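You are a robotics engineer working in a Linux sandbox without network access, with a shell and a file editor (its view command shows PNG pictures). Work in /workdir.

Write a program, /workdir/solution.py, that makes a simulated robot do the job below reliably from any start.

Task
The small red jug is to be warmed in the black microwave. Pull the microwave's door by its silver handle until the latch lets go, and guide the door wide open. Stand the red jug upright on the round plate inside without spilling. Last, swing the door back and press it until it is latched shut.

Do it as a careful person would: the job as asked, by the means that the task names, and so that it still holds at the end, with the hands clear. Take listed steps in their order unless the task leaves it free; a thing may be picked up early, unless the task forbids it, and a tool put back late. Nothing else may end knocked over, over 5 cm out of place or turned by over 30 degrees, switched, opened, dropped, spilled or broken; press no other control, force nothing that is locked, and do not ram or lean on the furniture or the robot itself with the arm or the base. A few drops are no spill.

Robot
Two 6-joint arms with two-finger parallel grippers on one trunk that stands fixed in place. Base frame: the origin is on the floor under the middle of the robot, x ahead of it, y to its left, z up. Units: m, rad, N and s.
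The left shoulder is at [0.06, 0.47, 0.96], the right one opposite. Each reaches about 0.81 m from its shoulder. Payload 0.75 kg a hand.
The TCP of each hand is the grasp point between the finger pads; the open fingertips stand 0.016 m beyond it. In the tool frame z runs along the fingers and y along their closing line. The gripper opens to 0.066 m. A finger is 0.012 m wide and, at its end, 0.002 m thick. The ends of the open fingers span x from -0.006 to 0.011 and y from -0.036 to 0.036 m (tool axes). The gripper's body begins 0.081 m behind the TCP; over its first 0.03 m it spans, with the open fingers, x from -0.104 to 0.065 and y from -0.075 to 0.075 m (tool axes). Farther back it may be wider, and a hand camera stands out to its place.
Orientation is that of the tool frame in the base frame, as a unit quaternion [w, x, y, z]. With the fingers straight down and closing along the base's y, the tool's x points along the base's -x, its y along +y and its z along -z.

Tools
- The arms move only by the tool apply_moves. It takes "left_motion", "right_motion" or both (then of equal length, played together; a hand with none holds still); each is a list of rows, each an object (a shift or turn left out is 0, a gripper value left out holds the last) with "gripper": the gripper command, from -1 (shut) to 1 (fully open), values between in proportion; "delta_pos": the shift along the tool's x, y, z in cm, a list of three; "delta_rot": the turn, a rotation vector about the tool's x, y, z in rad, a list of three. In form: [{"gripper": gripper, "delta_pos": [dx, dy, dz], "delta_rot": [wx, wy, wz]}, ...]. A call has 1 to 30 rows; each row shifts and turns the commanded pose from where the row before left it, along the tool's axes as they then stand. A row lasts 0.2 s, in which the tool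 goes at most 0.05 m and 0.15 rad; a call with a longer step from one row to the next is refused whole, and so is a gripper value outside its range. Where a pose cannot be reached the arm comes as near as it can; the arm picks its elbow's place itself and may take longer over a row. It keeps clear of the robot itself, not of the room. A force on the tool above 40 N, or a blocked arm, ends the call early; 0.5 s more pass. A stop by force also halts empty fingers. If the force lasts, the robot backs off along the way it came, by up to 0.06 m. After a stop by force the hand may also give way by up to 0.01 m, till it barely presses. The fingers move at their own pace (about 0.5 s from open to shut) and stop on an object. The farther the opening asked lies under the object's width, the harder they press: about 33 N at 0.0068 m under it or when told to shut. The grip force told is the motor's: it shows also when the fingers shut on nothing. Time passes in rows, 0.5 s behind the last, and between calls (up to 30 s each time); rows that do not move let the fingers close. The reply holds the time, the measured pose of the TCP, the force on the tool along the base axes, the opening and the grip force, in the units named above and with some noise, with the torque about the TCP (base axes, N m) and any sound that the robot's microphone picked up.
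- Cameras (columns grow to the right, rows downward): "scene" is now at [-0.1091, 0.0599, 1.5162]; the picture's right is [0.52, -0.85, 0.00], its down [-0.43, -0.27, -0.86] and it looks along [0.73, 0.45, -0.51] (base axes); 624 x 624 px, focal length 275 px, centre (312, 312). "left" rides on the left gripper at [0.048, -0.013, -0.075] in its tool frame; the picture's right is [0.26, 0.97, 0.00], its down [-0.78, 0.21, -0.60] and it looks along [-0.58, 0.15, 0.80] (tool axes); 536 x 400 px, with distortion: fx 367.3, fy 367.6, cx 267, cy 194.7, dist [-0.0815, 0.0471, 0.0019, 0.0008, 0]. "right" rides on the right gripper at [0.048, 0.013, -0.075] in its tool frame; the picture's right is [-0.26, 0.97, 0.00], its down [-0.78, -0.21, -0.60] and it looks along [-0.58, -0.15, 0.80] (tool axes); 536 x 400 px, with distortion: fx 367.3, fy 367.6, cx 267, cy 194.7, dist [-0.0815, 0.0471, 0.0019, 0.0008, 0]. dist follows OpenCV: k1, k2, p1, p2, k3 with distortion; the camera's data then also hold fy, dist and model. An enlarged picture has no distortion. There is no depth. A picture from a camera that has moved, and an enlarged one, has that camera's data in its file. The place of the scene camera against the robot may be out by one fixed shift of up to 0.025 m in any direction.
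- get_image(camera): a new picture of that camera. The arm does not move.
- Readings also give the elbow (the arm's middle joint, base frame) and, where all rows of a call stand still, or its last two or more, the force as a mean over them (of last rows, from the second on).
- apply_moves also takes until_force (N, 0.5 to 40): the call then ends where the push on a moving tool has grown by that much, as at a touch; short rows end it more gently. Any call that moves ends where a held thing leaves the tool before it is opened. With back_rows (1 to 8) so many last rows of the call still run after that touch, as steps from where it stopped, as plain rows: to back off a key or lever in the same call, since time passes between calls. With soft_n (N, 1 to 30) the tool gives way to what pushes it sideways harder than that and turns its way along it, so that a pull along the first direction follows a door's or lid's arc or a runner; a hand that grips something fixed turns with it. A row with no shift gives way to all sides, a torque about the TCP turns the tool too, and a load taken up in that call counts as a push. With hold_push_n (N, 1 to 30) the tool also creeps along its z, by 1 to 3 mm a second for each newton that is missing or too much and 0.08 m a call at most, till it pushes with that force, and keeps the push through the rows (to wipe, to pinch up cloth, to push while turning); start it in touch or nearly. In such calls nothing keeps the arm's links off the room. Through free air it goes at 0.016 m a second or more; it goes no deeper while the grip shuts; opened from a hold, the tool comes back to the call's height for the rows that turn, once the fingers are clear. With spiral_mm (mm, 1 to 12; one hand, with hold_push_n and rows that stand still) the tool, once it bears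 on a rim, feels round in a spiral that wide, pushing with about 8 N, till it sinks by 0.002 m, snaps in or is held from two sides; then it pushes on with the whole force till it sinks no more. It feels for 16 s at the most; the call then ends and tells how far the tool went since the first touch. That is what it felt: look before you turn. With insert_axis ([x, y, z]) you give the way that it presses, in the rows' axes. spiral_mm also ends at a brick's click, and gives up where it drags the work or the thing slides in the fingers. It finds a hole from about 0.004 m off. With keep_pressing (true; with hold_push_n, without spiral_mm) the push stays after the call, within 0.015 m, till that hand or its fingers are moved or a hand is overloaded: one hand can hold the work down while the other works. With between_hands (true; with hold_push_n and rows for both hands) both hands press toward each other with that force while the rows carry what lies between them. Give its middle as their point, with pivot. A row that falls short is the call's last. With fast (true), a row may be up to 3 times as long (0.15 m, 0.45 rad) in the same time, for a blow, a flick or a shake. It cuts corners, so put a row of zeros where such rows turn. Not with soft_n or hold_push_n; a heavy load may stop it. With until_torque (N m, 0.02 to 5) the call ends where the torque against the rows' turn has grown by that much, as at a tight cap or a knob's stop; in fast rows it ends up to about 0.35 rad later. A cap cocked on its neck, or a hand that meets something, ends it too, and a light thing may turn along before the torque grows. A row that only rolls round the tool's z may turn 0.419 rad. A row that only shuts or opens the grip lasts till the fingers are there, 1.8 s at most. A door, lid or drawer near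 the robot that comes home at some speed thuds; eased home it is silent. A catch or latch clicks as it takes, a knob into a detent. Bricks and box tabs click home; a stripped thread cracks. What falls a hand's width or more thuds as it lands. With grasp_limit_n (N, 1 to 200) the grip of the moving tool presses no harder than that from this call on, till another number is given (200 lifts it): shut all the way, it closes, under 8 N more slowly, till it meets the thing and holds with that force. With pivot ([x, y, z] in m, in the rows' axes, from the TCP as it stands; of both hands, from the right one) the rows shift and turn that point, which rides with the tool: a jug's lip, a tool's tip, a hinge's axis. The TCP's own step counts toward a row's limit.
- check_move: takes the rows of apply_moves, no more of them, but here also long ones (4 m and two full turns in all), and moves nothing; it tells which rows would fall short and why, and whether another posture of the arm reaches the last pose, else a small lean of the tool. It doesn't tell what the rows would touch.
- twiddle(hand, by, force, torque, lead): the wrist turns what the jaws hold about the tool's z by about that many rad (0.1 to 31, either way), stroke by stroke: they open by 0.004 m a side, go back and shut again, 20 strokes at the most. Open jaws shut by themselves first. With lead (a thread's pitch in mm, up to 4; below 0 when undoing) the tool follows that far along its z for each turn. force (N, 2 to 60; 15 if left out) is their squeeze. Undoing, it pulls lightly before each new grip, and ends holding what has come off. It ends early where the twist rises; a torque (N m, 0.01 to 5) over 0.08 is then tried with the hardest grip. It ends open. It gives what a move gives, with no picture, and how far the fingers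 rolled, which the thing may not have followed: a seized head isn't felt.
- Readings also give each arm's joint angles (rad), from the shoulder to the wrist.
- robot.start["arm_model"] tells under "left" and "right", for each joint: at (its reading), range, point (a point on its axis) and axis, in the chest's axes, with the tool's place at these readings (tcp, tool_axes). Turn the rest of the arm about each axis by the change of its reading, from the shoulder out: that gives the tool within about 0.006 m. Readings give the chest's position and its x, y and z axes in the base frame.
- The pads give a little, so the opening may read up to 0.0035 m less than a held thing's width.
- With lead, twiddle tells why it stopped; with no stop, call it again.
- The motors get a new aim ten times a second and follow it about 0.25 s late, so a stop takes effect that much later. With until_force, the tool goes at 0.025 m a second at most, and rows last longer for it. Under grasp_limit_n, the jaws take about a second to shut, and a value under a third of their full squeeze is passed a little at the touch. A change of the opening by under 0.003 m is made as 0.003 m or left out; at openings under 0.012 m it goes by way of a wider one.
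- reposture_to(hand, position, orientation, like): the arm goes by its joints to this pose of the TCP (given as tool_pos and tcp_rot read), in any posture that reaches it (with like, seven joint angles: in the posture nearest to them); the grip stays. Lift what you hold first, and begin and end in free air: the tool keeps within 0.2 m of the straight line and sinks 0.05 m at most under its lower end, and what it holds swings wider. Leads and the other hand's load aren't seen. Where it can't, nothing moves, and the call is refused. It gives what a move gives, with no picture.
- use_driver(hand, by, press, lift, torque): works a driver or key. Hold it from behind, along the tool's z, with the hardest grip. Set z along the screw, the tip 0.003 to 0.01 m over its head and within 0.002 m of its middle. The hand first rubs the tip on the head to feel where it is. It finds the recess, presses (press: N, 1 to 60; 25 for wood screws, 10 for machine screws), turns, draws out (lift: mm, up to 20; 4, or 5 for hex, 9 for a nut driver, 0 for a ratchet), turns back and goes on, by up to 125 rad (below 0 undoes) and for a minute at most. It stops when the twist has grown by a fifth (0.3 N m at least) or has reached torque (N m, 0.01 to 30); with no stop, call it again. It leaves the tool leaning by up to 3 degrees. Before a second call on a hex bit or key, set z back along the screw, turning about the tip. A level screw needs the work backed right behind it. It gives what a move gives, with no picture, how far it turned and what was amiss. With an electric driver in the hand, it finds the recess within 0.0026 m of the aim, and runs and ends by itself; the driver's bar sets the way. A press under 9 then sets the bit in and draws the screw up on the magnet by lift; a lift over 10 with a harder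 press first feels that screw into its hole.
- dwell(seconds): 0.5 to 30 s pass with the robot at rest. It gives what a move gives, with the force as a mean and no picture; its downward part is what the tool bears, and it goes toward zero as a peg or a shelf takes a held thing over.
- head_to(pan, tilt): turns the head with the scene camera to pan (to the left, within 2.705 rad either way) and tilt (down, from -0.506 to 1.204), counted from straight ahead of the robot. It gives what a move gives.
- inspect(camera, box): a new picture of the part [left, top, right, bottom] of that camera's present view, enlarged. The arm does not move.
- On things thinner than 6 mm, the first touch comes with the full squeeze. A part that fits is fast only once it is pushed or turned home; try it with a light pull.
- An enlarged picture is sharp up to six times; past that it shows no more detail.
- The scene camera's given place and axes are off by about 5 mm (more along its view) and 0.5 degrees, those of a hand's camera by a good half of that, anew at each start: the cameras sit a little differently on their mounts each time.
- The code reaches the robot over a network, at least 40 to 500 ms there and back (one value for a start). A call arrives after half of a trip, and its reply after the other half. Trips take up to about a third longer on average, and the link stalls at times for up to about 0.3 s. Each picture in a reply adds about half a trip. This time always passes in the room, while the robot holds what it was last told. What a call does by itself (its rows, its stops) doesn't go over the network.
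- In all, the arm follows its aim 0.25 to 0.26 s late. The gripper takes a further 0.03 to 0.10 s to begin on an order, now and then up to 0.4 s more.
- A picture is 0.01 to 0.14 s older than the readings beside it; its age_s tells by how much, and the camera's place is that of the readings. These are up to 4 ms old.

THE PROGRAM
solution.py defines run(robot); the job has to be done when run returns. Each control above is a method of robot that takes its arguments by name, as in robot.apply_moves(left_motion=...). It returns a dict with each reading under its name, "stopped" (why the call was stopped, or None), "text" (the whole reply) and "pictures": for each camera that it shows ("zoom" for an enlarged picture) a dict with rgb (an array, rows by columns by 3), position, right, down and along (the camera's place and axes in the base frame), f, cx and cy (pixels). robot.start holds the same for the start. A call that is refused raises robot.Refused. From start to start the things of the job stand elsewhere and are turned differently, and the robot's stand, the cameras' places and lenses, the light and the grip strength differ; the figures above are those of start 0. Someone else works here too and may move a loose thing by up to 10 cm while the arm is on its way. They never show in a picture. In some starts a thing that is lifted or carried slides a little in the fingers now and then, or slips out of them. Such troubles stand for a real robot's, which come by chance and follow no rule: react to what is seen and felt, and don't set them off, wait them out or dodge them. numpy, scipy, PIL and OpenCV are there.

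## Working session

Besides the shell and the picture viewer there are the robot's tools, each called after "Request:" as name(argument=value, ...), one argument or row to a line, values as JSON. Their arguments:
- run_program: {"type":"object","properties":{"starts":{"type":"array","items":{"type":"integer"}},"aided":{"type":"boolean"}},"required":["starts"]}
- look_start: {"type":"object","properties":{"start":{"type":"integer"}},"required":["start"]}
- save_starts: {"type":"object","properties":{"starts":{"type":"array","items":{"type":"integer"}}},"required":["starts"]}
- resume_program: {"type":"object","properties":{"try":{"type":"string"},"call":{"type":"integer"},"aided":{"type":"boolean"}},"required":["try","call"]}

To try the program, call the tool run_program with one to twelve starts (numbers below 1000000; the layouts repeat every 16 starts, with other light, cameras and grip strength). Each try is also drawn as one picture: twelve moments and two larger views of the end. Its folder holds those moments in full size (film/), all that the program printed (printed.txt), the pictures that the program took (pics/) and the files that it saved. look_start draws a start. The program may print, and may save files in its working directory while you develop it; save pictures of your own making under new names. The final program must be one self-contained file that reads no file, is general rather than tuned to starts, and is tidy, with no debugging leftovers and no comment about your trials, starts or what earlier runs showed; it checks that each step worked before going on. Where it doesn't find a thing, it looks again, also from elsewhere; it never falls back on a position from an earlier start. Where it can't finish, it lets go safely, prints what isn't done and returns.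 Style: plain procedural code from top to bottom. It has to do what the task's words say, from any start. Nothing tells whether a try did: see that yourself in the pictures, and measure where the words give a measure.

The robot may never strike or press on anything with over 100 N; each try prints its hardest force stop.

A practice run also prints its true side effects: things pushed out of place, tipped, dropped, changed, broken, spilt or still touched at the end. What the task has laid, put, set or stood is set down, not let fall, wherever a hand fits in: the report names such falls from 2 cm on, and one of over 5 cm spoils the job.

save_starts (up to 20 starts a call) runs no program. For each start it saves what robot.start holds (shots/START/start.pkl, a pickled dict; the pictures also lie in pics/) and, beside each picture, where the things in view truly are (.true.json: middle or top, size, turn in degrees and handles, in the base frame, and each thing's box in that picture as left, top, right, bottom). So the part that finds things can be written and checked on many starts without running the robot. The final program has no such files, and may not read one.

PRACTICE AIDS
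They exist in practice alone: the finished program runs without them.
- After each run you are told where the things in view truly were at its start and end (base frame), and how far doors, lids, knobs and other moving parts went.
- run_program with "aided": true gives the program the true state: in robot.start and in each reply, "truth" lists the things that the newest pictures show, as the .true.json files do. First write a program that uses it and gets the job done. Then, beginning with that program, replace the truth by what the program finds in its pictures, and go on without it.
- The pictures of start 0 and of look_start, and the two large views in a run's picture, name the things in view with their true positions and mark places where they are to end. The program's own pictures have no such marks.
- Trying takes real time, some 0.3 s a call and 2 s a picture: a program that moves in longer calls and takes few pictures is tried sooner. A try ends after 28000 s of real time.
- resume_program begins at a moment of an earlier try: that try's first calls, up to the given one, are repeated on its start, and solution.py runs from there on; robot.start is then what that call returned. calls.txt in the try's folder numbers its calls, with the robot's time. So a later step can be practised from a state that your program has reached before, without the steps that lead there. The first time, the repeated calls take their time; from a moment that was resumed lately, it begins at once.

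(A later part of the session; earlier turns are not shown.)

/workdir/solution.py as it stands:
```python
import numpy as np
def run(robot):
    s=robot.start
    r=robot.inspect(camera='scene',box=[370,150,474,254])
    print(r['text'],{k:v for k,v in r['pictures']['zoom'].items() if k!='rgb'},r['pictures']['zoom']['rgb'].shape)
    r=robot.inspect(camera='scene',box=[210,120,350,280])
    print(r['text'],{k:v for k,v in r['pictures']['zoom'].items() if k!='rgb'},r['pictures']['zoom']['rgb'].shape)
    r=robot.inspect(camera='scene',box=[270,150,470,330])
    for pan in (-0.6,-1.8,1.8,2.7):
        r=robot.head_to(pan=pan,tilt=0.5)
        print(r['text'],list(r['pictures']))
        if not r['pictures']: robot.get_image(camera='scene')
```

Request:
run_program(
  starts=[12],
  aided=true,
)

```text
start 12: the program ran to its end; ended at 13 s after 11 calls; force stops 0; side effects: none; picture: runs/004_start12/film.png
truly, at the start (base frame, m): microwave door middle [0.646, 0.436, 1.011], turned to 0.0 degrees (shut 0.0, open 100.0); starter culture jug middle [0.861, 0.221, 1.183], turned -124.0 degrees; microwave plate top [0.826, 0.428, 0.912], turned -90.0 degrees; microwave time dial middle [0.621, 0.192, 1.017], turned to -0.0 degrees (shut 0.0, open 330.0)
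truly, at the end (base frame, m): microwave door middle [0.646, 0.436, 1.011], turned to 0.0 degrees (shut 0.0, open 100.0); starter culture jug middle [0.861, 0.221, 1.183], turned -124.0 degrees; microwave plate top [0.826, 0.428, 0.912], turned -90.0 degrees; microwave time dial middle [0.621, 0.192, 1.017], turned to -0.0 degrees (shut 0.0, open 330.0)
truly, parts that move: microwave door turns from 0 (shut) to 100 (open) degrees: 0 at the start, 0 to 0 on the way, 0 at the end; microwave time dial turns from 0 (shut) to 330 (open) degrees: -0 at the start, -0 to -0 on the way, -0 at the end
]
right_width: 0.0659
right_grip_force: 0.0
right_joint angles: [0.0, -0.337, 0.0, 1.583, -0.002, 1.901, 0.0]
right_elbow: [0.0172, -0.4701, 1.2629]
chest position: [-0.0, 0.0001, 0.9598]
chest axes: [[1.0, 0.0, 0.0], [0.0, 1.0, 0.0], [0.0, 0.0, 1.0]]
head pan, tilt: [-0.6, 0.497] []
clock: 6.1
left_tool_pos: [0.2742, 0.3882, 1.1855]
left_tcp_rot: [-0.002, 0.001, 1.0, 0.0]
left_ft_force: [0.0, 1.3, -1.1]
left_moment: [-0.08, 0.0, -0.06]
left_width: 0.0659
left_grip_force: 0.0
left_joint angles: [0.363, -0.339, 0.0, 1.489, 0.002, 1.997, 0.363]
left_elbow: [0.0189, 0.486, 1.263]
right_tool_pos: [0.3001, -0.4703, 1.1586]
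right_tcp_rot: [-0.003, 0.001, 1.0, -0.001]
right_ft_force: [1.4, -1.2, 1.2]
right_moment: [0.13, -0.03, 0.06]
right_width: 0.0659
right_grip_force: 0.0
right_joint angles: [0.0, -0.337, 0.0, 1.583, -0.002, 1.901, 0.0]
right_elbow: [0.0172, -0.4701, 1.2629]
chest position: [-0.0, 0.0001, 0.9598]
chest axes: [[1.0, 0.0, 0.0], [0.0, 1.0, 0.0], [0.0, 0.0, 1.0]]
head pan, tilt: [-1.798, 0.497] []
clock: 10.3
left_tool_pos: [0.2741, 0.3881, 1.1856]
left_tcp_rot: [-0.002, 0.001, 1.0, 0.0]
left_ft_force: [1.2, 0.5, -0.1]
left_moment: [-0.04, -0.01, -0.06]
left_width: 0.0659
left_grip_force: 0.1
left_joint angles: [0.365, -0.339, 0.0, 1.489, 0.002, 1.997, 0.363]
left_elbow: [0.0189, 0.486, 1.263]
right_tool_pos: [0.3001, -0.4703, 1.1585]
right_tcp_rot: [-0.003, 0.001, 1.0, -0.001]
right_ft_force: [1.1, 0.0, 2.0]
right_moment: [0.06, 0.01, 0.03]
right_width: 0.0659
right_grip_force: 0.0
right_joint angles: [0.0, -0.337, 0.0, 1.585, -0.002, 1.901, 0.002]
right_elbow: [0.0172, -0.4701, 1.2629]
chest position: [-0.0, 0.0001, 0.9598]
chest axes: [[1.0, 0.0, 0.0], [0.0, 1.0, 0.0], [0.0, 0.0, 1.0]]
head pan, tilt: [1.798, 0.497] []
clock: 12.7
left_tool_pos: [0.2741, 0.3881, 1.1856]
left_tcp_rot: [-0.002, 0.001, 1.0, 0.0]
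left_ft_force: [-0.1, 0.5, -0.9]
left_moment: [-0.05, -0.02, -0.08]
left_width: 0.0659
left_grip_force: 0.0
left_joint angles: [0.365, -0.339, 0.0, 1.489, 0.002, 1.997, 0.363]
left_elbow: [0.0189, 0.486, 1.263]
right_tool_pos: [0.3, -0.4703, 1.1584]
right_tcp_rot: [-0.003, 0.001, 1.0, -0.001]
right_ft_force: [1.1, -0.3, 1.3]
right_moment: [0.01, -0.03, 0.02]
right_width: 0.0659
right_grip_force: 0.0
right_joint angles: [0.0, -0.337, 0.0, 1.585, -0.002, 1.901, 0.002]
right_elbow: [0.0172, -0.4701, 1.2629]
chest position: [-0.0, 0.0001, 0.9598]
chest axes: [[1.0, 0.0, 0.0], [0.0, 1.0, 0.0], [0.0, 0.0, 1.0]]
head pan, tilt: [2.698, 0.497] []
```

```bash
cd /workdir && ls runs/004_start12 runs/004_start12/pics && head -c 1500 runs/004_start12/printed.txt && cat runs/004_start12/calls.txt && cat > mont.py <<'EOF'
import sys
from PIL import Image
def mont(out,files,cols,size=None):
    ims=[Image.open(f).convert('RGB') for f in files]
    if size: ims=[i.resize((size,int(i.height*size/i.width)),Image.LANCZOS) for i in ims]
    w=max(i.width for i in ims);h=max(i.height for i in ims)
    m=Image.new('RGB',(w*cols,h*((len(ims)+cols-1)//cols)))
    for k,i in enumerate(ims): m.paste(i,((k%cols)*w,(k//cols)*h))
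    m.save(out)
if __name__=='__main__':
    mont(sys.argv[1],sys.argv[4:],int(sys.argv[2]),int(sys.argv[3]) or None)
EOF
python3 mont.py pics/a.png 3 0 runs/004_start12/pics/*zoom*.png; python3 mont.py pics/b.png 2 0 $(ls runs/004_start12/pics/*scene.png | tail -4)
```

```text
runs/004_start12:
calls.txt
film
film.png
pics
printed.txt
solution.py

runs/004_start12/pics:
000_left.json
000_left.png
000_right.json
000_right.png
000_scene.json
000_scene.png
001_zoom.json
001_zoom.png
002_zoom.json
002_zoom.png
003_zoom.json
003_zoom.png
005_scene.json
005_scene.png
007_scene.json
007_scene.png
009_scene.json
009_scene.png
011_scene.json
011_scene.png
6.00 times; it has an f, cx and cy of its own {'position': array([-0.1214,  0.0556,  1.4897]), 'right': array([ 0.5449, -0.8385,  0.    ]), 'down': array([-0.5879, -0.3821, -0.713 ]), 'along': array([ 0.5978,  0.3885, -0.7012]), 'f': 1430.5, 'cx': -348.0, 'cy': 972.0, 'age_s': 0.051} (624, 624, 3)
3.90 times; it has an f, cx and cy of its own {'position': array([-0.1214,  0.0556,  1.4897]), 'right': array([ 0.5449, -0.8385,  0.    ]), 'down': array([-0.5879, -0.3821, -0.713 ]), 'along': array([ 0.5978,  0.3885, -0.7012]), 'f': 929.8, 'cx': 436.8, 'cy': 748.8, 'age_s': 0.032} (624, 624, 3)
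clock: 3.5
left_tool_pos: [0.2742, 0.3883, 1.1855]
left_tcp_rot: [-0.002, 0.0, 1.0, 0.0]
left_ft_force: [0.2, 1.7, 0.4]
left_moment: [-0.08, 0.0, -0.08]
left_width: 0.0659
left_grip_force: 0.1
left_joint angles: [0.363, -0.339, 0.0, 1.489, 0.002, 1.997, 0.363]
left_elbow: [0.0189, 0.486, 1.263]
right_tool_pos: [0.3002, -0.4703, 1.1586]
right_tcp_rot: [-0.003, 0.001, 1.0, -0.001]
right_ft_force: [1.6, -0.9, 2.5]
right_moment: [0.04, -0.04, 0.05]
right_width: 0.0659
right_grip_force: 0.0
right_joint angles: [0.0, -0.337, 0.0, 1.583, -0.002, 1.901, 0.0]
right_elbow: [0.0172, -0.4701, 1.2629]
chest position: [-0.0, 0.0001, 0.9598]
chest axes: [[1.0, 0.0, 0.0], [0.0, 1.0, 0.0], [0.0, 0.0, 1.0]]
head pan, tilt: [-0.6, 0.497] []
clock: 6.1
left_tool_pos: [0.2742, 0.3882, 1.1855]
left_tcp_rot: [-0.002, 0.001, 1.0, 0.0]
left_ft_force: [0.0, 1.3, -1.1]
left_moment: [-0.08, 0.0, -0.06]
left_width: 0.061 0.2 s inspect
2 0.7 s inspect
3 1.2 s inspect
4 3.5 s head_to
5 3.8 s get_image
6 6.1 s head_to
7 6.4 s get_image
8 10.3 s head_to
9 10.6 s get_image
10 12.7 s head_to
11 13.1 s get_image
```

View /workdir/pics/a.png

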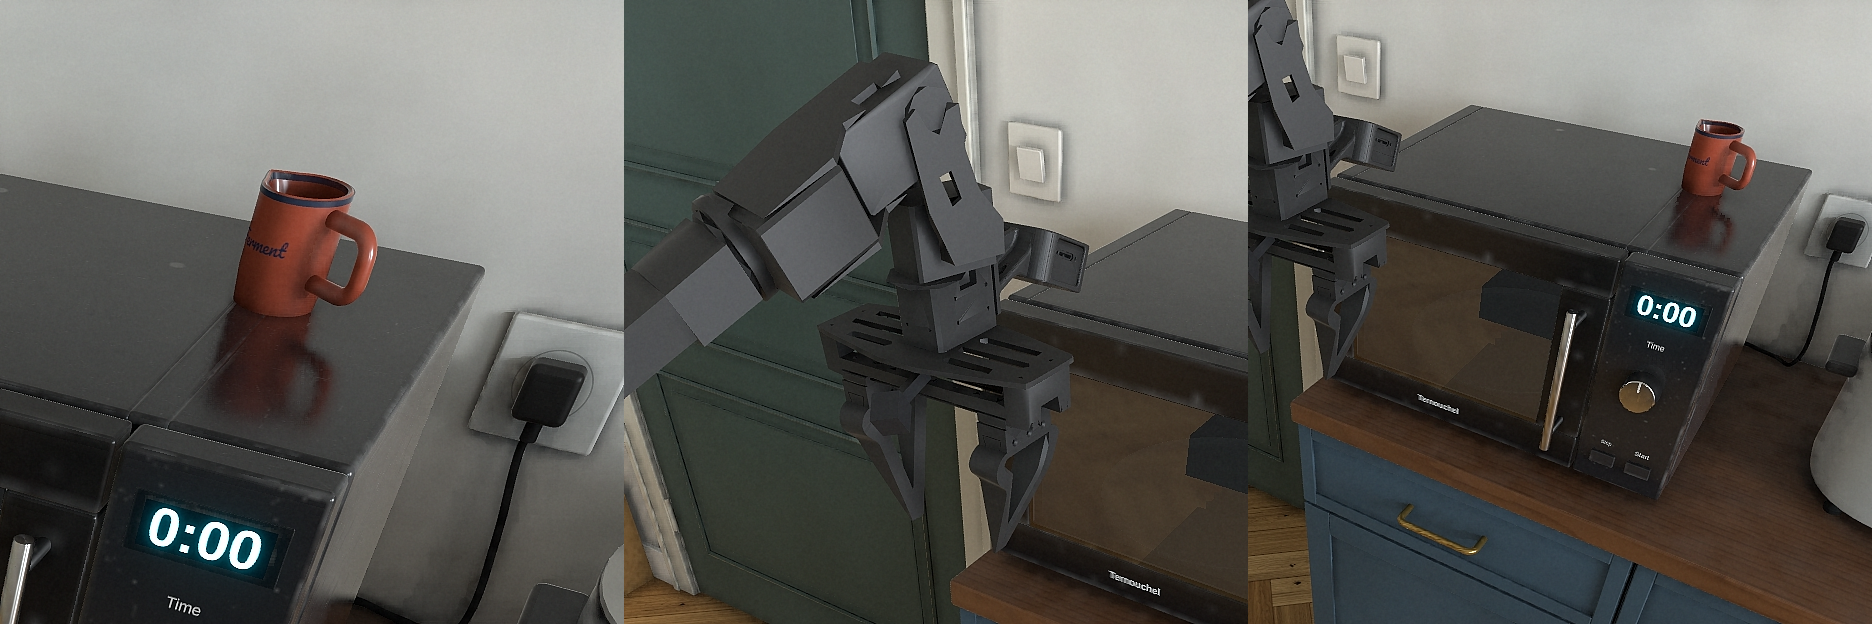

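View /workdir/pics/b.png

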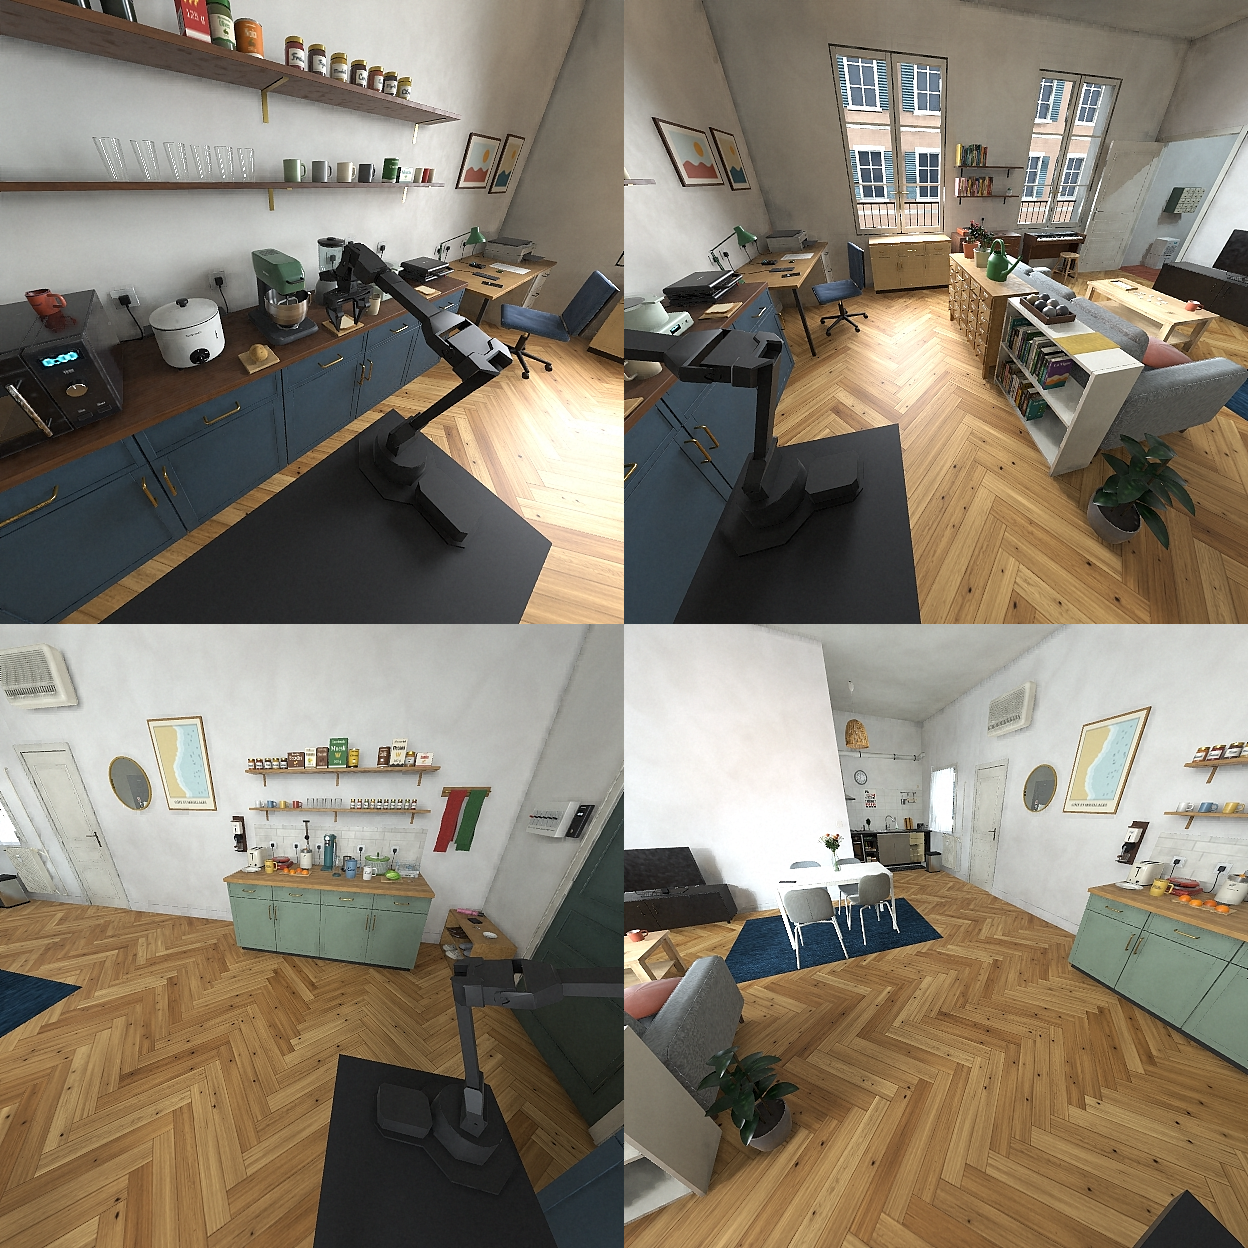

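```bash
mkdir -p /workdir/dev && cd /workdir/dev && cat > lib.py <<'EOF'
import numpy as np, pickle
from scipy.spatial.transform import Rotation as R
np.set_printoptions(precision=4,suppress=True,linewidth=200)
D=np.radians
def rot(q): return R.from_quat([q[1],q[2],q[3],q[0]]).as_matrix()
def quat(M):
    q=R.from_matrix(M).as_quat(); return [float(q[3]),float(q[0]),float(q[1]),float(q[2])]
def Rz(a): return R.from_euler('z',a).as_matrix()
def Ry(a): return R.from_euler('y',a).as_matrix()
LEVEL=np.array([[0,0,1],[0,1,0],[-1,0,0]],float)
def tool(yaw,pitch,roll=0): return Rz(yaw)@Ry(pitch)@LEVEL@Rz(roll)
def ypr(M):
    return np.degrees(R.from_matrix(M@LEVEL.T).as_euler('ZYX'))
G={}
LOG=[]
def init(robot,hand='left'):
    G.update(robot=robot,hand=hand,last=robot.start)
    G['p'],G['R']=meas()
def meas():
    r=G['last'];h=G['hand']
    return np.array(r[h+'_tool_pos']),rot(r[h+'_tcp_rot'])
def keep(tag,r):
    LOG.append((tag,dict(r),G['p'].copy(),G['R'].copy()))
def save(): pickle.dump(LOG,open('log.pkl','wb'))
def rows_for(way,step=0.03,turn=0.1,grip=None):
    p,M=G['p'],G['R'];rows=[];poses=[]
    for p1,M1 in way:
        p1=np.array(p1,float)
        rv=R.from_matrix(M.T@M1).as_rotvec()
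        n=max(1,int(np.ceil(max(np.linalg.norm(p1-p)/step,np.linalg.norm(rv)/turn))))
        d=(p1-p)/n;dM=R.from_rotvec(rv/n).as_matrix()
        for k in range(n):
            row={'delta_pos':[float(v) for v in 100*M.T@d],'delta_rot':[float(v) for v in rv/n]}
            if grip is not None: row['gripper']=grip
            rows.append(row);p=p+d;M=M@dM;poses.append((p,M))
    return rows,poses
def go(way,step=0.03,turn=0.1,grip=None,tag='go',show=True,**kw):
    rows,poses=rows_for(way,step,turn,grip)
    for i in range(0,len(rows),30):
        r=G['robot'].apply_moves(**{G['hand']+'_motion':rows[i:i+30]},**kw)
        G['last']=r;G['p'],G['R']=poses[min(i+30,len(rows))-1]
        keep(tag,r)
        if r['stopped']:
            print('STOP',r['stopped']);G['p'],G['R']=meas();break
    if show: report(tag)
    return r
def report(tag):
    r=G['last'];h=G['hand'];p,M=meas()
    extra=[l for l in r['text'].split('\n') if not l.startswith(('left_','right_','chest','head pan','clock'))]
    print(tag,'t',r['clock'],'p',p,'err',np.round((p-G['p'])*1000,1),'ypr',np.round(ypr(M),1),'e',np.round(np.degrees(R.from_matrix(M@G['R'].T).as_rotvec()),1),'F',r[h+'_ft_force'],'w',r[h+'_width'],'q',r[h+'_joint angles'],list(r['pictures']),extra)
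def grip(g,n=1,**kw):
    r=G['robot'].apply_moves(**{G['hand']+'_motion':[{'gripper':g}]*n},**kw);G['last']=r;keep('grip',r);report('grip');return r
def pic(cam,tag='pic'):
    r=G['robot'].get_image(camera=cam);keep(tag,r);return r['pictures'][cam]
def project(c,P):
    d=np.asarray(P,float)-c['position'];z=d@c['along']
    return np.stack([c['cx']+c['f']*(d@c['right'])/z,c['cy']+c['f']*(d@c['down'])/z],-1)
def zoom(P,half,tag='zoom'):
    c=G.get('scene') or G['robot'].start['pictures']['scene']
    u=project(c,P);u=np.clip(u,half,624-half)
    r=G['robot'].inspect(camera='scene',box=[int(u[0]-half),int(u[1]-half),int(u[0]+half),int(u[1]+half)]);keep(tag,r);return r['pictures']['zoom']
def inplane(p,pitch,roll=0):
    S=np.array([0.06,0.47 if G['hand']=='left' else -0.47])
    return (np.array(p,float),tool(np.arctan2(p[1]-S[1],p[0]-S[0]),D(pitch),D(roll)))
EOF
cat > e1.py <<'EOF'
def run(robot):
    init(robot)
    keep('start',robot.start)
    for k in range(2): go([(G['p'],G['R'])],tag='zero')
    go([inplane([0.38,0.40,1.05],36)],tag='view1');pic('left')
    for k in range(2): go([(G['p'],G['R'])],tag='zero')
    go([inplane([0.45,0.30,1.05],36)],tag='view2');pic('left')
    zoom(G['p']-[0.08,0,-0.05],70)
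    go([inplane([0.52,0.28,1.02],36)],tag='view3');pic('left')
    go([inplane([0.52,0.28,1.02],10)],tag='view4');pic('left')
    go([inplane([0.50,0.28,1.10],70)],tag='view5');pic('left')
    go([inplane([0.50,0.28,1.30],36)],tag='view6');pic('left')
    go([inplane([0.50,0.47,1.30],0)],tag='view7');pic('left')
    zoom(G['p']-[0.1,0,0],70)
    for x in (0.7,0.75,0.77,0.78,0.79,0.80,0.82):
        go([inplane([x,0.47,1.30],0)],tag='far')
    pic('left');zoom(G['p']-[0.1,0,0],52);zoom(G['p']-[0.35,0,0.15],170)
    go([inplane([0.7,0.47,1.30],0)],tag='back')
    for z in (1.26,1.24,1.23,1.22,1.21,1.2,1.19,1.18):
        go([inplane([0.78,0.47,z],0)],tag='low')
    zoom(G['p']-[0.1,0,0],52)
    go([inplane([0.7,0.47,1.30],0)],tag='back')
    save()
EOF
cat > /workdir/mk.sh <<'EOF'
#!/bin/bash
cd /workdir/dev && cat "$@" > /workdir/solution.py
EOF
chmod +x /workdir/mk.sh; /workdir/mk.sh lib.py e1.py; python3 -m pip list 2>/dev/null | head -40
```

```text
(no output)
```

Request:
run_program(
  starts=[4],
  aided=true,
)

```text
start 4: the program ran to its end; ended at 39 s after 41 calls; force stops 0; side effects: none; picture: runs/005_start4/film.png
truly, at the start (base frame, m): microwave door middle [0.646, 0.436, 1.011], turned to 0.0 degrees (shut 0.0, open 100.0); starter culture jug middle [0.699, 0.189, 1.183], turned 69.0 degrees; microwave plate top [0.826, 0.428, 0.912], turned -90.0 degrees; microwave time dial middle [0.621, 0.192, 1.017], turned to -0.0 degrees (shut 0.0, open 330.0)
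truly, at the end (base frame, m): microwave door middle [0.646, 0.436, 1.011], turned to -0.0 degrees (shut 0.0, open 100.0); starter culture jug middle [0.699, 0.189, 1.183], turned 69.0 degrees; microwave time dial middle [0.621, 0.192, 1.017], turned to -0.0 degrees (shut 0.0, open 330.0); microwave turntable middle [0.826, 0.428, 0.908], turned to 0.0 degrees (shut 0.0, open 90.0); book middle [0.953, 0.446, 1.589], turned -91.0 degrees; book middle [0.952, 0.371, 1.589], turned -90.0 degrees; microwave stop button middle [0.63, 0.214, 0.909], slid to -0.0 (shut 0.0, open 0.002)
truly, parts that move: microwave door turns from 0 (shut) to 100 (open) degrees: 0 at the start, 0 to 0.1 on the way, -0 at the end; microwave time dial turns from 0 (shut) to 330 (open) degrees: -0 at the start, -0 to -0 on the way, -0 at the end; microwave stop button slides from 0 (shut) to 2 (open) mm: -0 at the start, -0 to -0 on the way, -0 at the end; microwave start button slides from 0 (shut) to 2 (open) mm: -0 at the start, -0 to -0 on the way, -0 at the end; microwave turntable turns from 0 (shut) to 90 (open) degrees: 0 at the start, 0 to 0 on the way, 0 at the end; first sideboard drawer slides from 0 (shut) to 320 (open) mm: 0 at the start, 0 to 0 on the way, 0 at the end

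back t 29.4 p [0.6524 0.4711 1.2791] err [-47.6   1.1 -20.9] ypr [-0.2  1.9 -0.1] e [-0.1  1.9 -0.2] F [17.0, 0.8, 9.2] w 0.0659 q [-0.003, 0.12, 0.0, 1.332, 0.052, 0.155, -0.052] [] ["left joints allow a turn about the tool's z of: [3.142, -3.142]"]
low t 30.7 p [0.7216 0.4702 1.252 ] err [-58.4   0.2  -8. ] ypr [-0.1  0.8 -0.1] e [-0.1  0.8 -0.1] F [-20.0, 0.3, -7.4] w 0.0659 q [-0.002, 0.37, 0.0, 1.079, 0.03, 0.138, -0.03] [] ["left joints allow a turn about the tool's z of: [3.142, -3.142]"]
low t 31.6 p [0.7234 0.4697 1.2346] err [-56.6  -0.3  -5.4] ypr [-0.2  0.5 -0.1] e [-0.1  0.5 -0.2] F [4.6, 0.1, 7.4] w 0.0659 q [-0.002, 0.37, 0.0, 1.14, 0.068, 0.07, -0.066] [] ["left joints allow a turn about the tool's z of: [3.316, -3.316]"]
low t 32.4 p [0.7237 0.4698 1.2222] err [-56.3  -0.2  -7.8] ypr [-0.2  0.6 -0. ] e [-0.   0.6 -0.2] F [5.6, 0.9, 6.9] w 0.0659 q [0.0, 0.37, 0.0, 1.18, 0.112, 0.031, -0.112] [] ["left joints allow a turn about the tool's z of: [4.014, -4.189]"]
low t 33.3 p [0.7236 0.4705 1.211 ] err [-56.4   0.5  -9. ] ypr [-0.   0.8 -0.2] e [-0.2  0.8 -0. ] F [7.9, 1.8, 4.9] w 0.0659 q [0.0, 0.37, 0.0, 1.215, 0.126, 0.0, -0.124] [] ["left joints allow a turn about the tool's z of: [4.887, -4.712]"]
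low t 34.3 p [0.7229 0.4707 1.2099] err [-57.1   0.7  -0.1] ypr [ 0.1 -0.2  0.1] e [ 0.1 -0.2  0.1] F [10.5, 1.0, 11.7] w 0.0659 q [0.0, 0.367, 0.0, 1.236, 0.026, -0.035, -0.028] [] ["left joints allow a turn about the tool's z of: [3.491, -3.491]"]
low t 35.2 p [0.7211 0.4714 1.2122] err [-58.9   1.4  12.2] ypr [-0.1 -1.8 -0.2] e [-0.2 -1.8 -0.1] F [21.2, -1.3, 19.4] w 0.0659 q [-0.003, 0.361, 0.0, 1.255, -0.051, -0.075, 0.054] [] ["left joints allow a turn about the tool's z of: [3.316, -3.142]"]
low t 36.0 p [0.7187 0.4721 1.214 ] err [-61.3   2.1  24. ] ypr [ 0.  -3.2 -0.6] e [-0.6 -3.2 -0. ] F [23.9, 0.6, 24.5] w 0.0659 q [-0.003, 0.354, 0.0, 1.276, -0.016, -0.112, 0.026] [] ["left joints allow a turn about the tool's z of: [3.142, -3.142]"]
low t 36.9 p [0.7157 0.4724 1.2155] err [-64.3   2.4  35.5] ypr [ 0.2 -4.3 -0.7] e [-0.6 -4.3  0.2] F [26.4, 0.1, 28.9] w 0.0659 q [-0.003, 0.344, 0.0, 1.299, -0.007, -0.148, 0.017] [] ["left joints allow a turn about the tool's z of: [3.142, -3.142]"]
back t 38.7 p [0.6515 0.4709 1.2732] err [-48.5   0.9 -26.8] ypr [-0.   2.1 -0.2] e [-0.2  2.1 -0. ] F [0.3, -0.5, -8.1] w 0.0659 q [-0.002, 0.113, 0.0, 1.358, 0.01, 0.138, -0.007] [] ["left joints allow a turn about the tool's z of: [3.142, -3.142]"]
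```

```bash
cd /workdir && cut -c1-330 runs/005_start4/printed.txt | sed 's/\["left joints allow.*//' | head -24; ls runs/005_start4 runs/005_start4/pics | tr '\n' ' '; python3 mont.py pics/a.png 3 0 $(ls runs/005_start4/pics/*left.png | tail -8); python3 mont.py pics/b.png 3 0 runs/005_start4/pics/*zoom.png
```

```text
zero t 0.8 p [0.2944 0.4106 1.1882] err [0.  0.1 0. ] ypr [161.5  89.6 161.6] e [0.  0.1 0. ] F [0.6, -1.9, 1.6] w 0.0659 q [0.248, -0.297, 0.0, 1.443, 0.0, 2.0, 0.246] [] 
zero t 1.7 p [0.2944 0.4106 1.1882] err [0.  0.1 0. ] ypr [161.5  89.6 161.6] e [0.  0.1 0. ] F [1.4, -0.6, 1.4] w 0.0659 q [0.248, -0.297, 0.0, 1.443, 0.0, 2.0, 0.246] [] 
view1 t 4.4 p [0.3808 0.4009 1.0488] err [ 0.8  0.9 -1.2] ypr [-12.4  36.4   0.1] e [ 0.2  0.4 -0.1] F [6.4, -0.3, 5.7] w 0.0659 q [0.208, -0.613, 0.0, 2.426, 0.019, 0.393, -0.026] [] 
zero t 5.5 p [0.381  0.4013 1.0488] err [ 1.   1.3 -1.2] ypr [-12.3  36.3   0.1] e [0.1 0.3 0. ] F [5.5, 0.0, 5.8] w 0.0659 q [0.208, -0.613, 0.0, 2.428, 0.014, 0.389, -0.017] [] 
zero t 6.3 p [0.3809 0.4013 1.0486] err [ 0.9  1.3 -1.4] ypr [-12.3  36.3   0.1] e [0.1 0.3 0. ] F [5.5, 0.0, 4.7] w 0.0659 q [0.208, -0.613, 0.0, 2.428, 0.014, 0.389, -0.017] [] 
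view2 t 8.0 p [0.447  0.3038 1.0475] err [-3.   3.8 -2.5] ypr [-23.5  36.5  -0.1] e [0.1 0.5 0.1] F [-9.4, 4.4, -0.7] w 0.0659 q [0.403, -0.271, 0.0, 2.176, 0.014, 0.302, -0.017] [] 
view3 t 9.6 p [0.5162 0.2818 1.0182] err [-3.8  1.8 -1.8] ypr [-22.7  36.7   0.1] e [ 0.3  0.6 -0.3] F [-10.8, 5.2, -0.4] w 0.0659 q [0.389, 0.0, 0.0, 1.991, 0.028, 0.22, -0.033] [] 
view4 t 11.5 p [0.52   0.2805 1.0243] err [0.  0.5 4.3] ypr [-22.4  10.3   0.1] e [0.2 0.2 0. ] F [1.6, 0.4, 6.9] w 0.0659 q [0.391, 0.051, 0.0, 2.236, 0.0, -0.536, -0.002] [] 
view5 t 14.5 p [0.4992 0.2815 1.0989] err [-0.8  1.5 -1.1] ypr [-22.6  69.9   0.7] e [ 0.2 -0.2  0.1] F [-14.1, 7.0, -9.0] w 0.0659 q [0.407, 0.18, 0.0, 1.25, -0.003, 1.361, 0.0] [] 
view6 t 16.9 p [0.5054 0.2789 1.2835] err [  5.4  -1.1 -16.5] ypr [-23.   38.6   0.4] e [1.3 2.3 0.1] F [1.0, -0.7, -4.8] w 0.0659 q [0.408, 0.033, 0.0, 1.014, -0.005, 1.201, -0.002] [] 
view7 t 19.3 p [0.5071 0.4679 1.2924] err [ 7.1 -2.1 -7.6] ypr [-0.4  1.5  0.1] e [ 0.1  1.5 -0.4] F [13.9, -0.2, 7.0] w 0.0659 q [0.002, -0.361, 0.0, 1.812, 0.033, 0.147, -0.035] [] 
far t 21.8 p [0.7004 0.4713 1.2964] err [ 0.4  1.3 -3.6] ypr [-0.2  0.5 -0. ] e [-0.   0.5 -0.2] F [-19.2, 0.7, -11.6] w 0.0659 q [-0.005, 0.314, 0.0, 1.018, 0.037, 0.248, -0.037] [] 
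far t 22.8 p [0.7511 0.4715 1.2999] err [ 1.1  1.5 -0.1] ypr [-0.2  0.2 -0. ] e [-0.   0.2 -0.2] F [-25.4, 0.9, -13.9] w 0.0659 q [-0.005, 0.606, 0.0, 0.524, 0.019, 0.445, -0.017] [] 
far t 23.8 p [0.7601 0.4716 1.3012] err [-9.9  1.6  1.2] ypr [-0.1 -0.  -0.1] e [-0.1  0.  -0.1] F [-12.7, 0.8, -4.4] w 0.0659 q [-0.003, 0.738, 0.0, 0.272, 0.014, 0.56, -0.012] [] ['left hand out of reach, approached as far as the arm can: row 1 (row 1: the arm is stretched; short by 0.01 m and 0.0 rad)', "left joints allow a t
far t 24.6 p [0.7618 0.4714 1.2973] err [-18.2   1.4  -2.7] ypr [-0.2  0.3 -0.1] e [-0.1  0.3 -0.2] F [-9.7, 0.0, -2.6] w 0.0659 q [-0.003, 0.75, 0.0, 0.26, 0.014, 0.567, -0.01] [] ['left hand out of reach, approached as far as the arm can: row 1 (row 1: the arm is stretched; short by 0.009 m and 0.0 rad)', "left joints allow a 
far t 25.5 p [0.762  0.4713 1.2969] err [-28.    1.3  -3.1] ypr [-0.2  0.3 -0.1] e [-0.1  0.3 -0.2] F [-9.9, 0.3, -2.5] w 0.0659 q [-0.003, 0.75, 0.0, 0.26, 0.014, 0.567, -0.01] [] ['left hand out of reach, approached as far as the arm can: row 1 (row 1: the arm is stretched; short by 0.009 m and 0.0 rad)', "left joints allow a 
far t 26.3 p [0.762  0.4712 1.2969] err [-38.    1.2  -3.1] ypr [-0.2  0.3 -0.1] e [-0.1  0.3 -0.2] F [-7.8, 0.9, -1.7] w 0.0659 q [-0.003, 0.75, 0.0, 0.258, 0.014, 0.567, -0.01] [] ['left hand out of reach, approached as far as the arm can: row 1 (row 1: the arm is stretched; short by 0.01 m and 0.0 rad)', "left joints allow a 
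far t 27.1 p [0.762  0.4713 1.2983] err [-58.    1.3  -1.7] ypr [-0.2  0.   0. ] e [-0.  -0.  -0.2] F [-10.8, 1.1, -1.5] w 0.0659 q [-0.003, 0.754, 0.0, 0.253, 0.014, 0.565, -0.012] [] ['left hand out of reach, approached as far as the arm can: row 1 (row 1: the arm is stretched; short by 0.02 m and 0.0 rad)', "left joints allow
back t 29.4 p [0.6524 0.4711 1.2791] err [-47.6   1.1 -20.9] ypr [-0.2  1.9 -0.1] e [-0.1  1.9 -0.2] F [17.0, 0.8, 9.2] w 0.0659 q [-0.003, 0.12, 0.0, 1.332, 0.052, 0.155, -0.052] [] 
low t 30.7 p [0.7216 0.4702 1.252 ] err [-58.4   0.2  -8. ] ypr [-0.1  0.8 -0.1] e [-0.1  0.8 -0.1] F [-20.0, 0.3, -7.4] w 0.0659 q [-0.002, 0.37, 0.0, 1.079, 0.03, 0.138, -0.03] [] 
low t 31.6 p [0.7234 0.4697 1.2346] err [-56.6  -0.3  -5.4] ypr [-0.2  0.5 -0.1] e [-0.1  0.5 -0.2] F [4.6, 0.1, 7.4] w 0.0659 q [-0.002, 0.37, 0.0, 1.14, 0.068, 0.07, -0.066] [] 
low t 32.4 p [0.7237 0.4698 1.2222] err [-56.3  -0.2  -7.8] ypr [-0.2  0.6 -0. ] e [-0.   0.6 -0.2] F [5.6, 0.9, 6.9] w 0.0659 q [0.0, 0.37, 0.0, 1.18, 0.112, 0.031, -0.112] [] 
low t 33.3 p [0.7236 0.4705 1.211 ] err [-56.4   0.5  -9. ] ypr [-0.   0.8 -0.2] e [-0.2  0.8 -0. ] F [7.9, 1.8, 4.9] w 0.0659 q [0.0, 0.37, 0.0, 1.215, 0.126, 0.0, -0.124] [] 
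low t 34.3 p [0.7229 0.4707 1.2099] err [-57.1   0.7  -0.1] ypr [ 0.1 -0.2  0.1] e [ 0.1 -0.2  0.1] F [10.5, 1.0, 11.7] w 0.0659 q [0.0, 0.367, 0.0, 1.236, 0.026, -0.035, -0.028] [] 
runs/005_start4: calls.txt film film.png log.pkl pics printed.txt solution.py  runs/005_start4/pics: 000_left.json 000_left.png 000_right.json 000_right.png 000_scene.json 000_scene.png 004_left.json 004_left.png 009_left.json 009_left.png 010_zoom.json 010_zoom.png 012_left.json 012_left.png 015_left.json 015_left.png 017_left.json 017_left.png 020_left.json 020_left.png 022_left.json 022_left.png 023_zoom.json 023_zoom.png 032_left.json 032_left.png 033_zoom.json 033_zoom.png 034_zoom.json 034_zoom.png 046_zoom.json 046_zoom.png 
```

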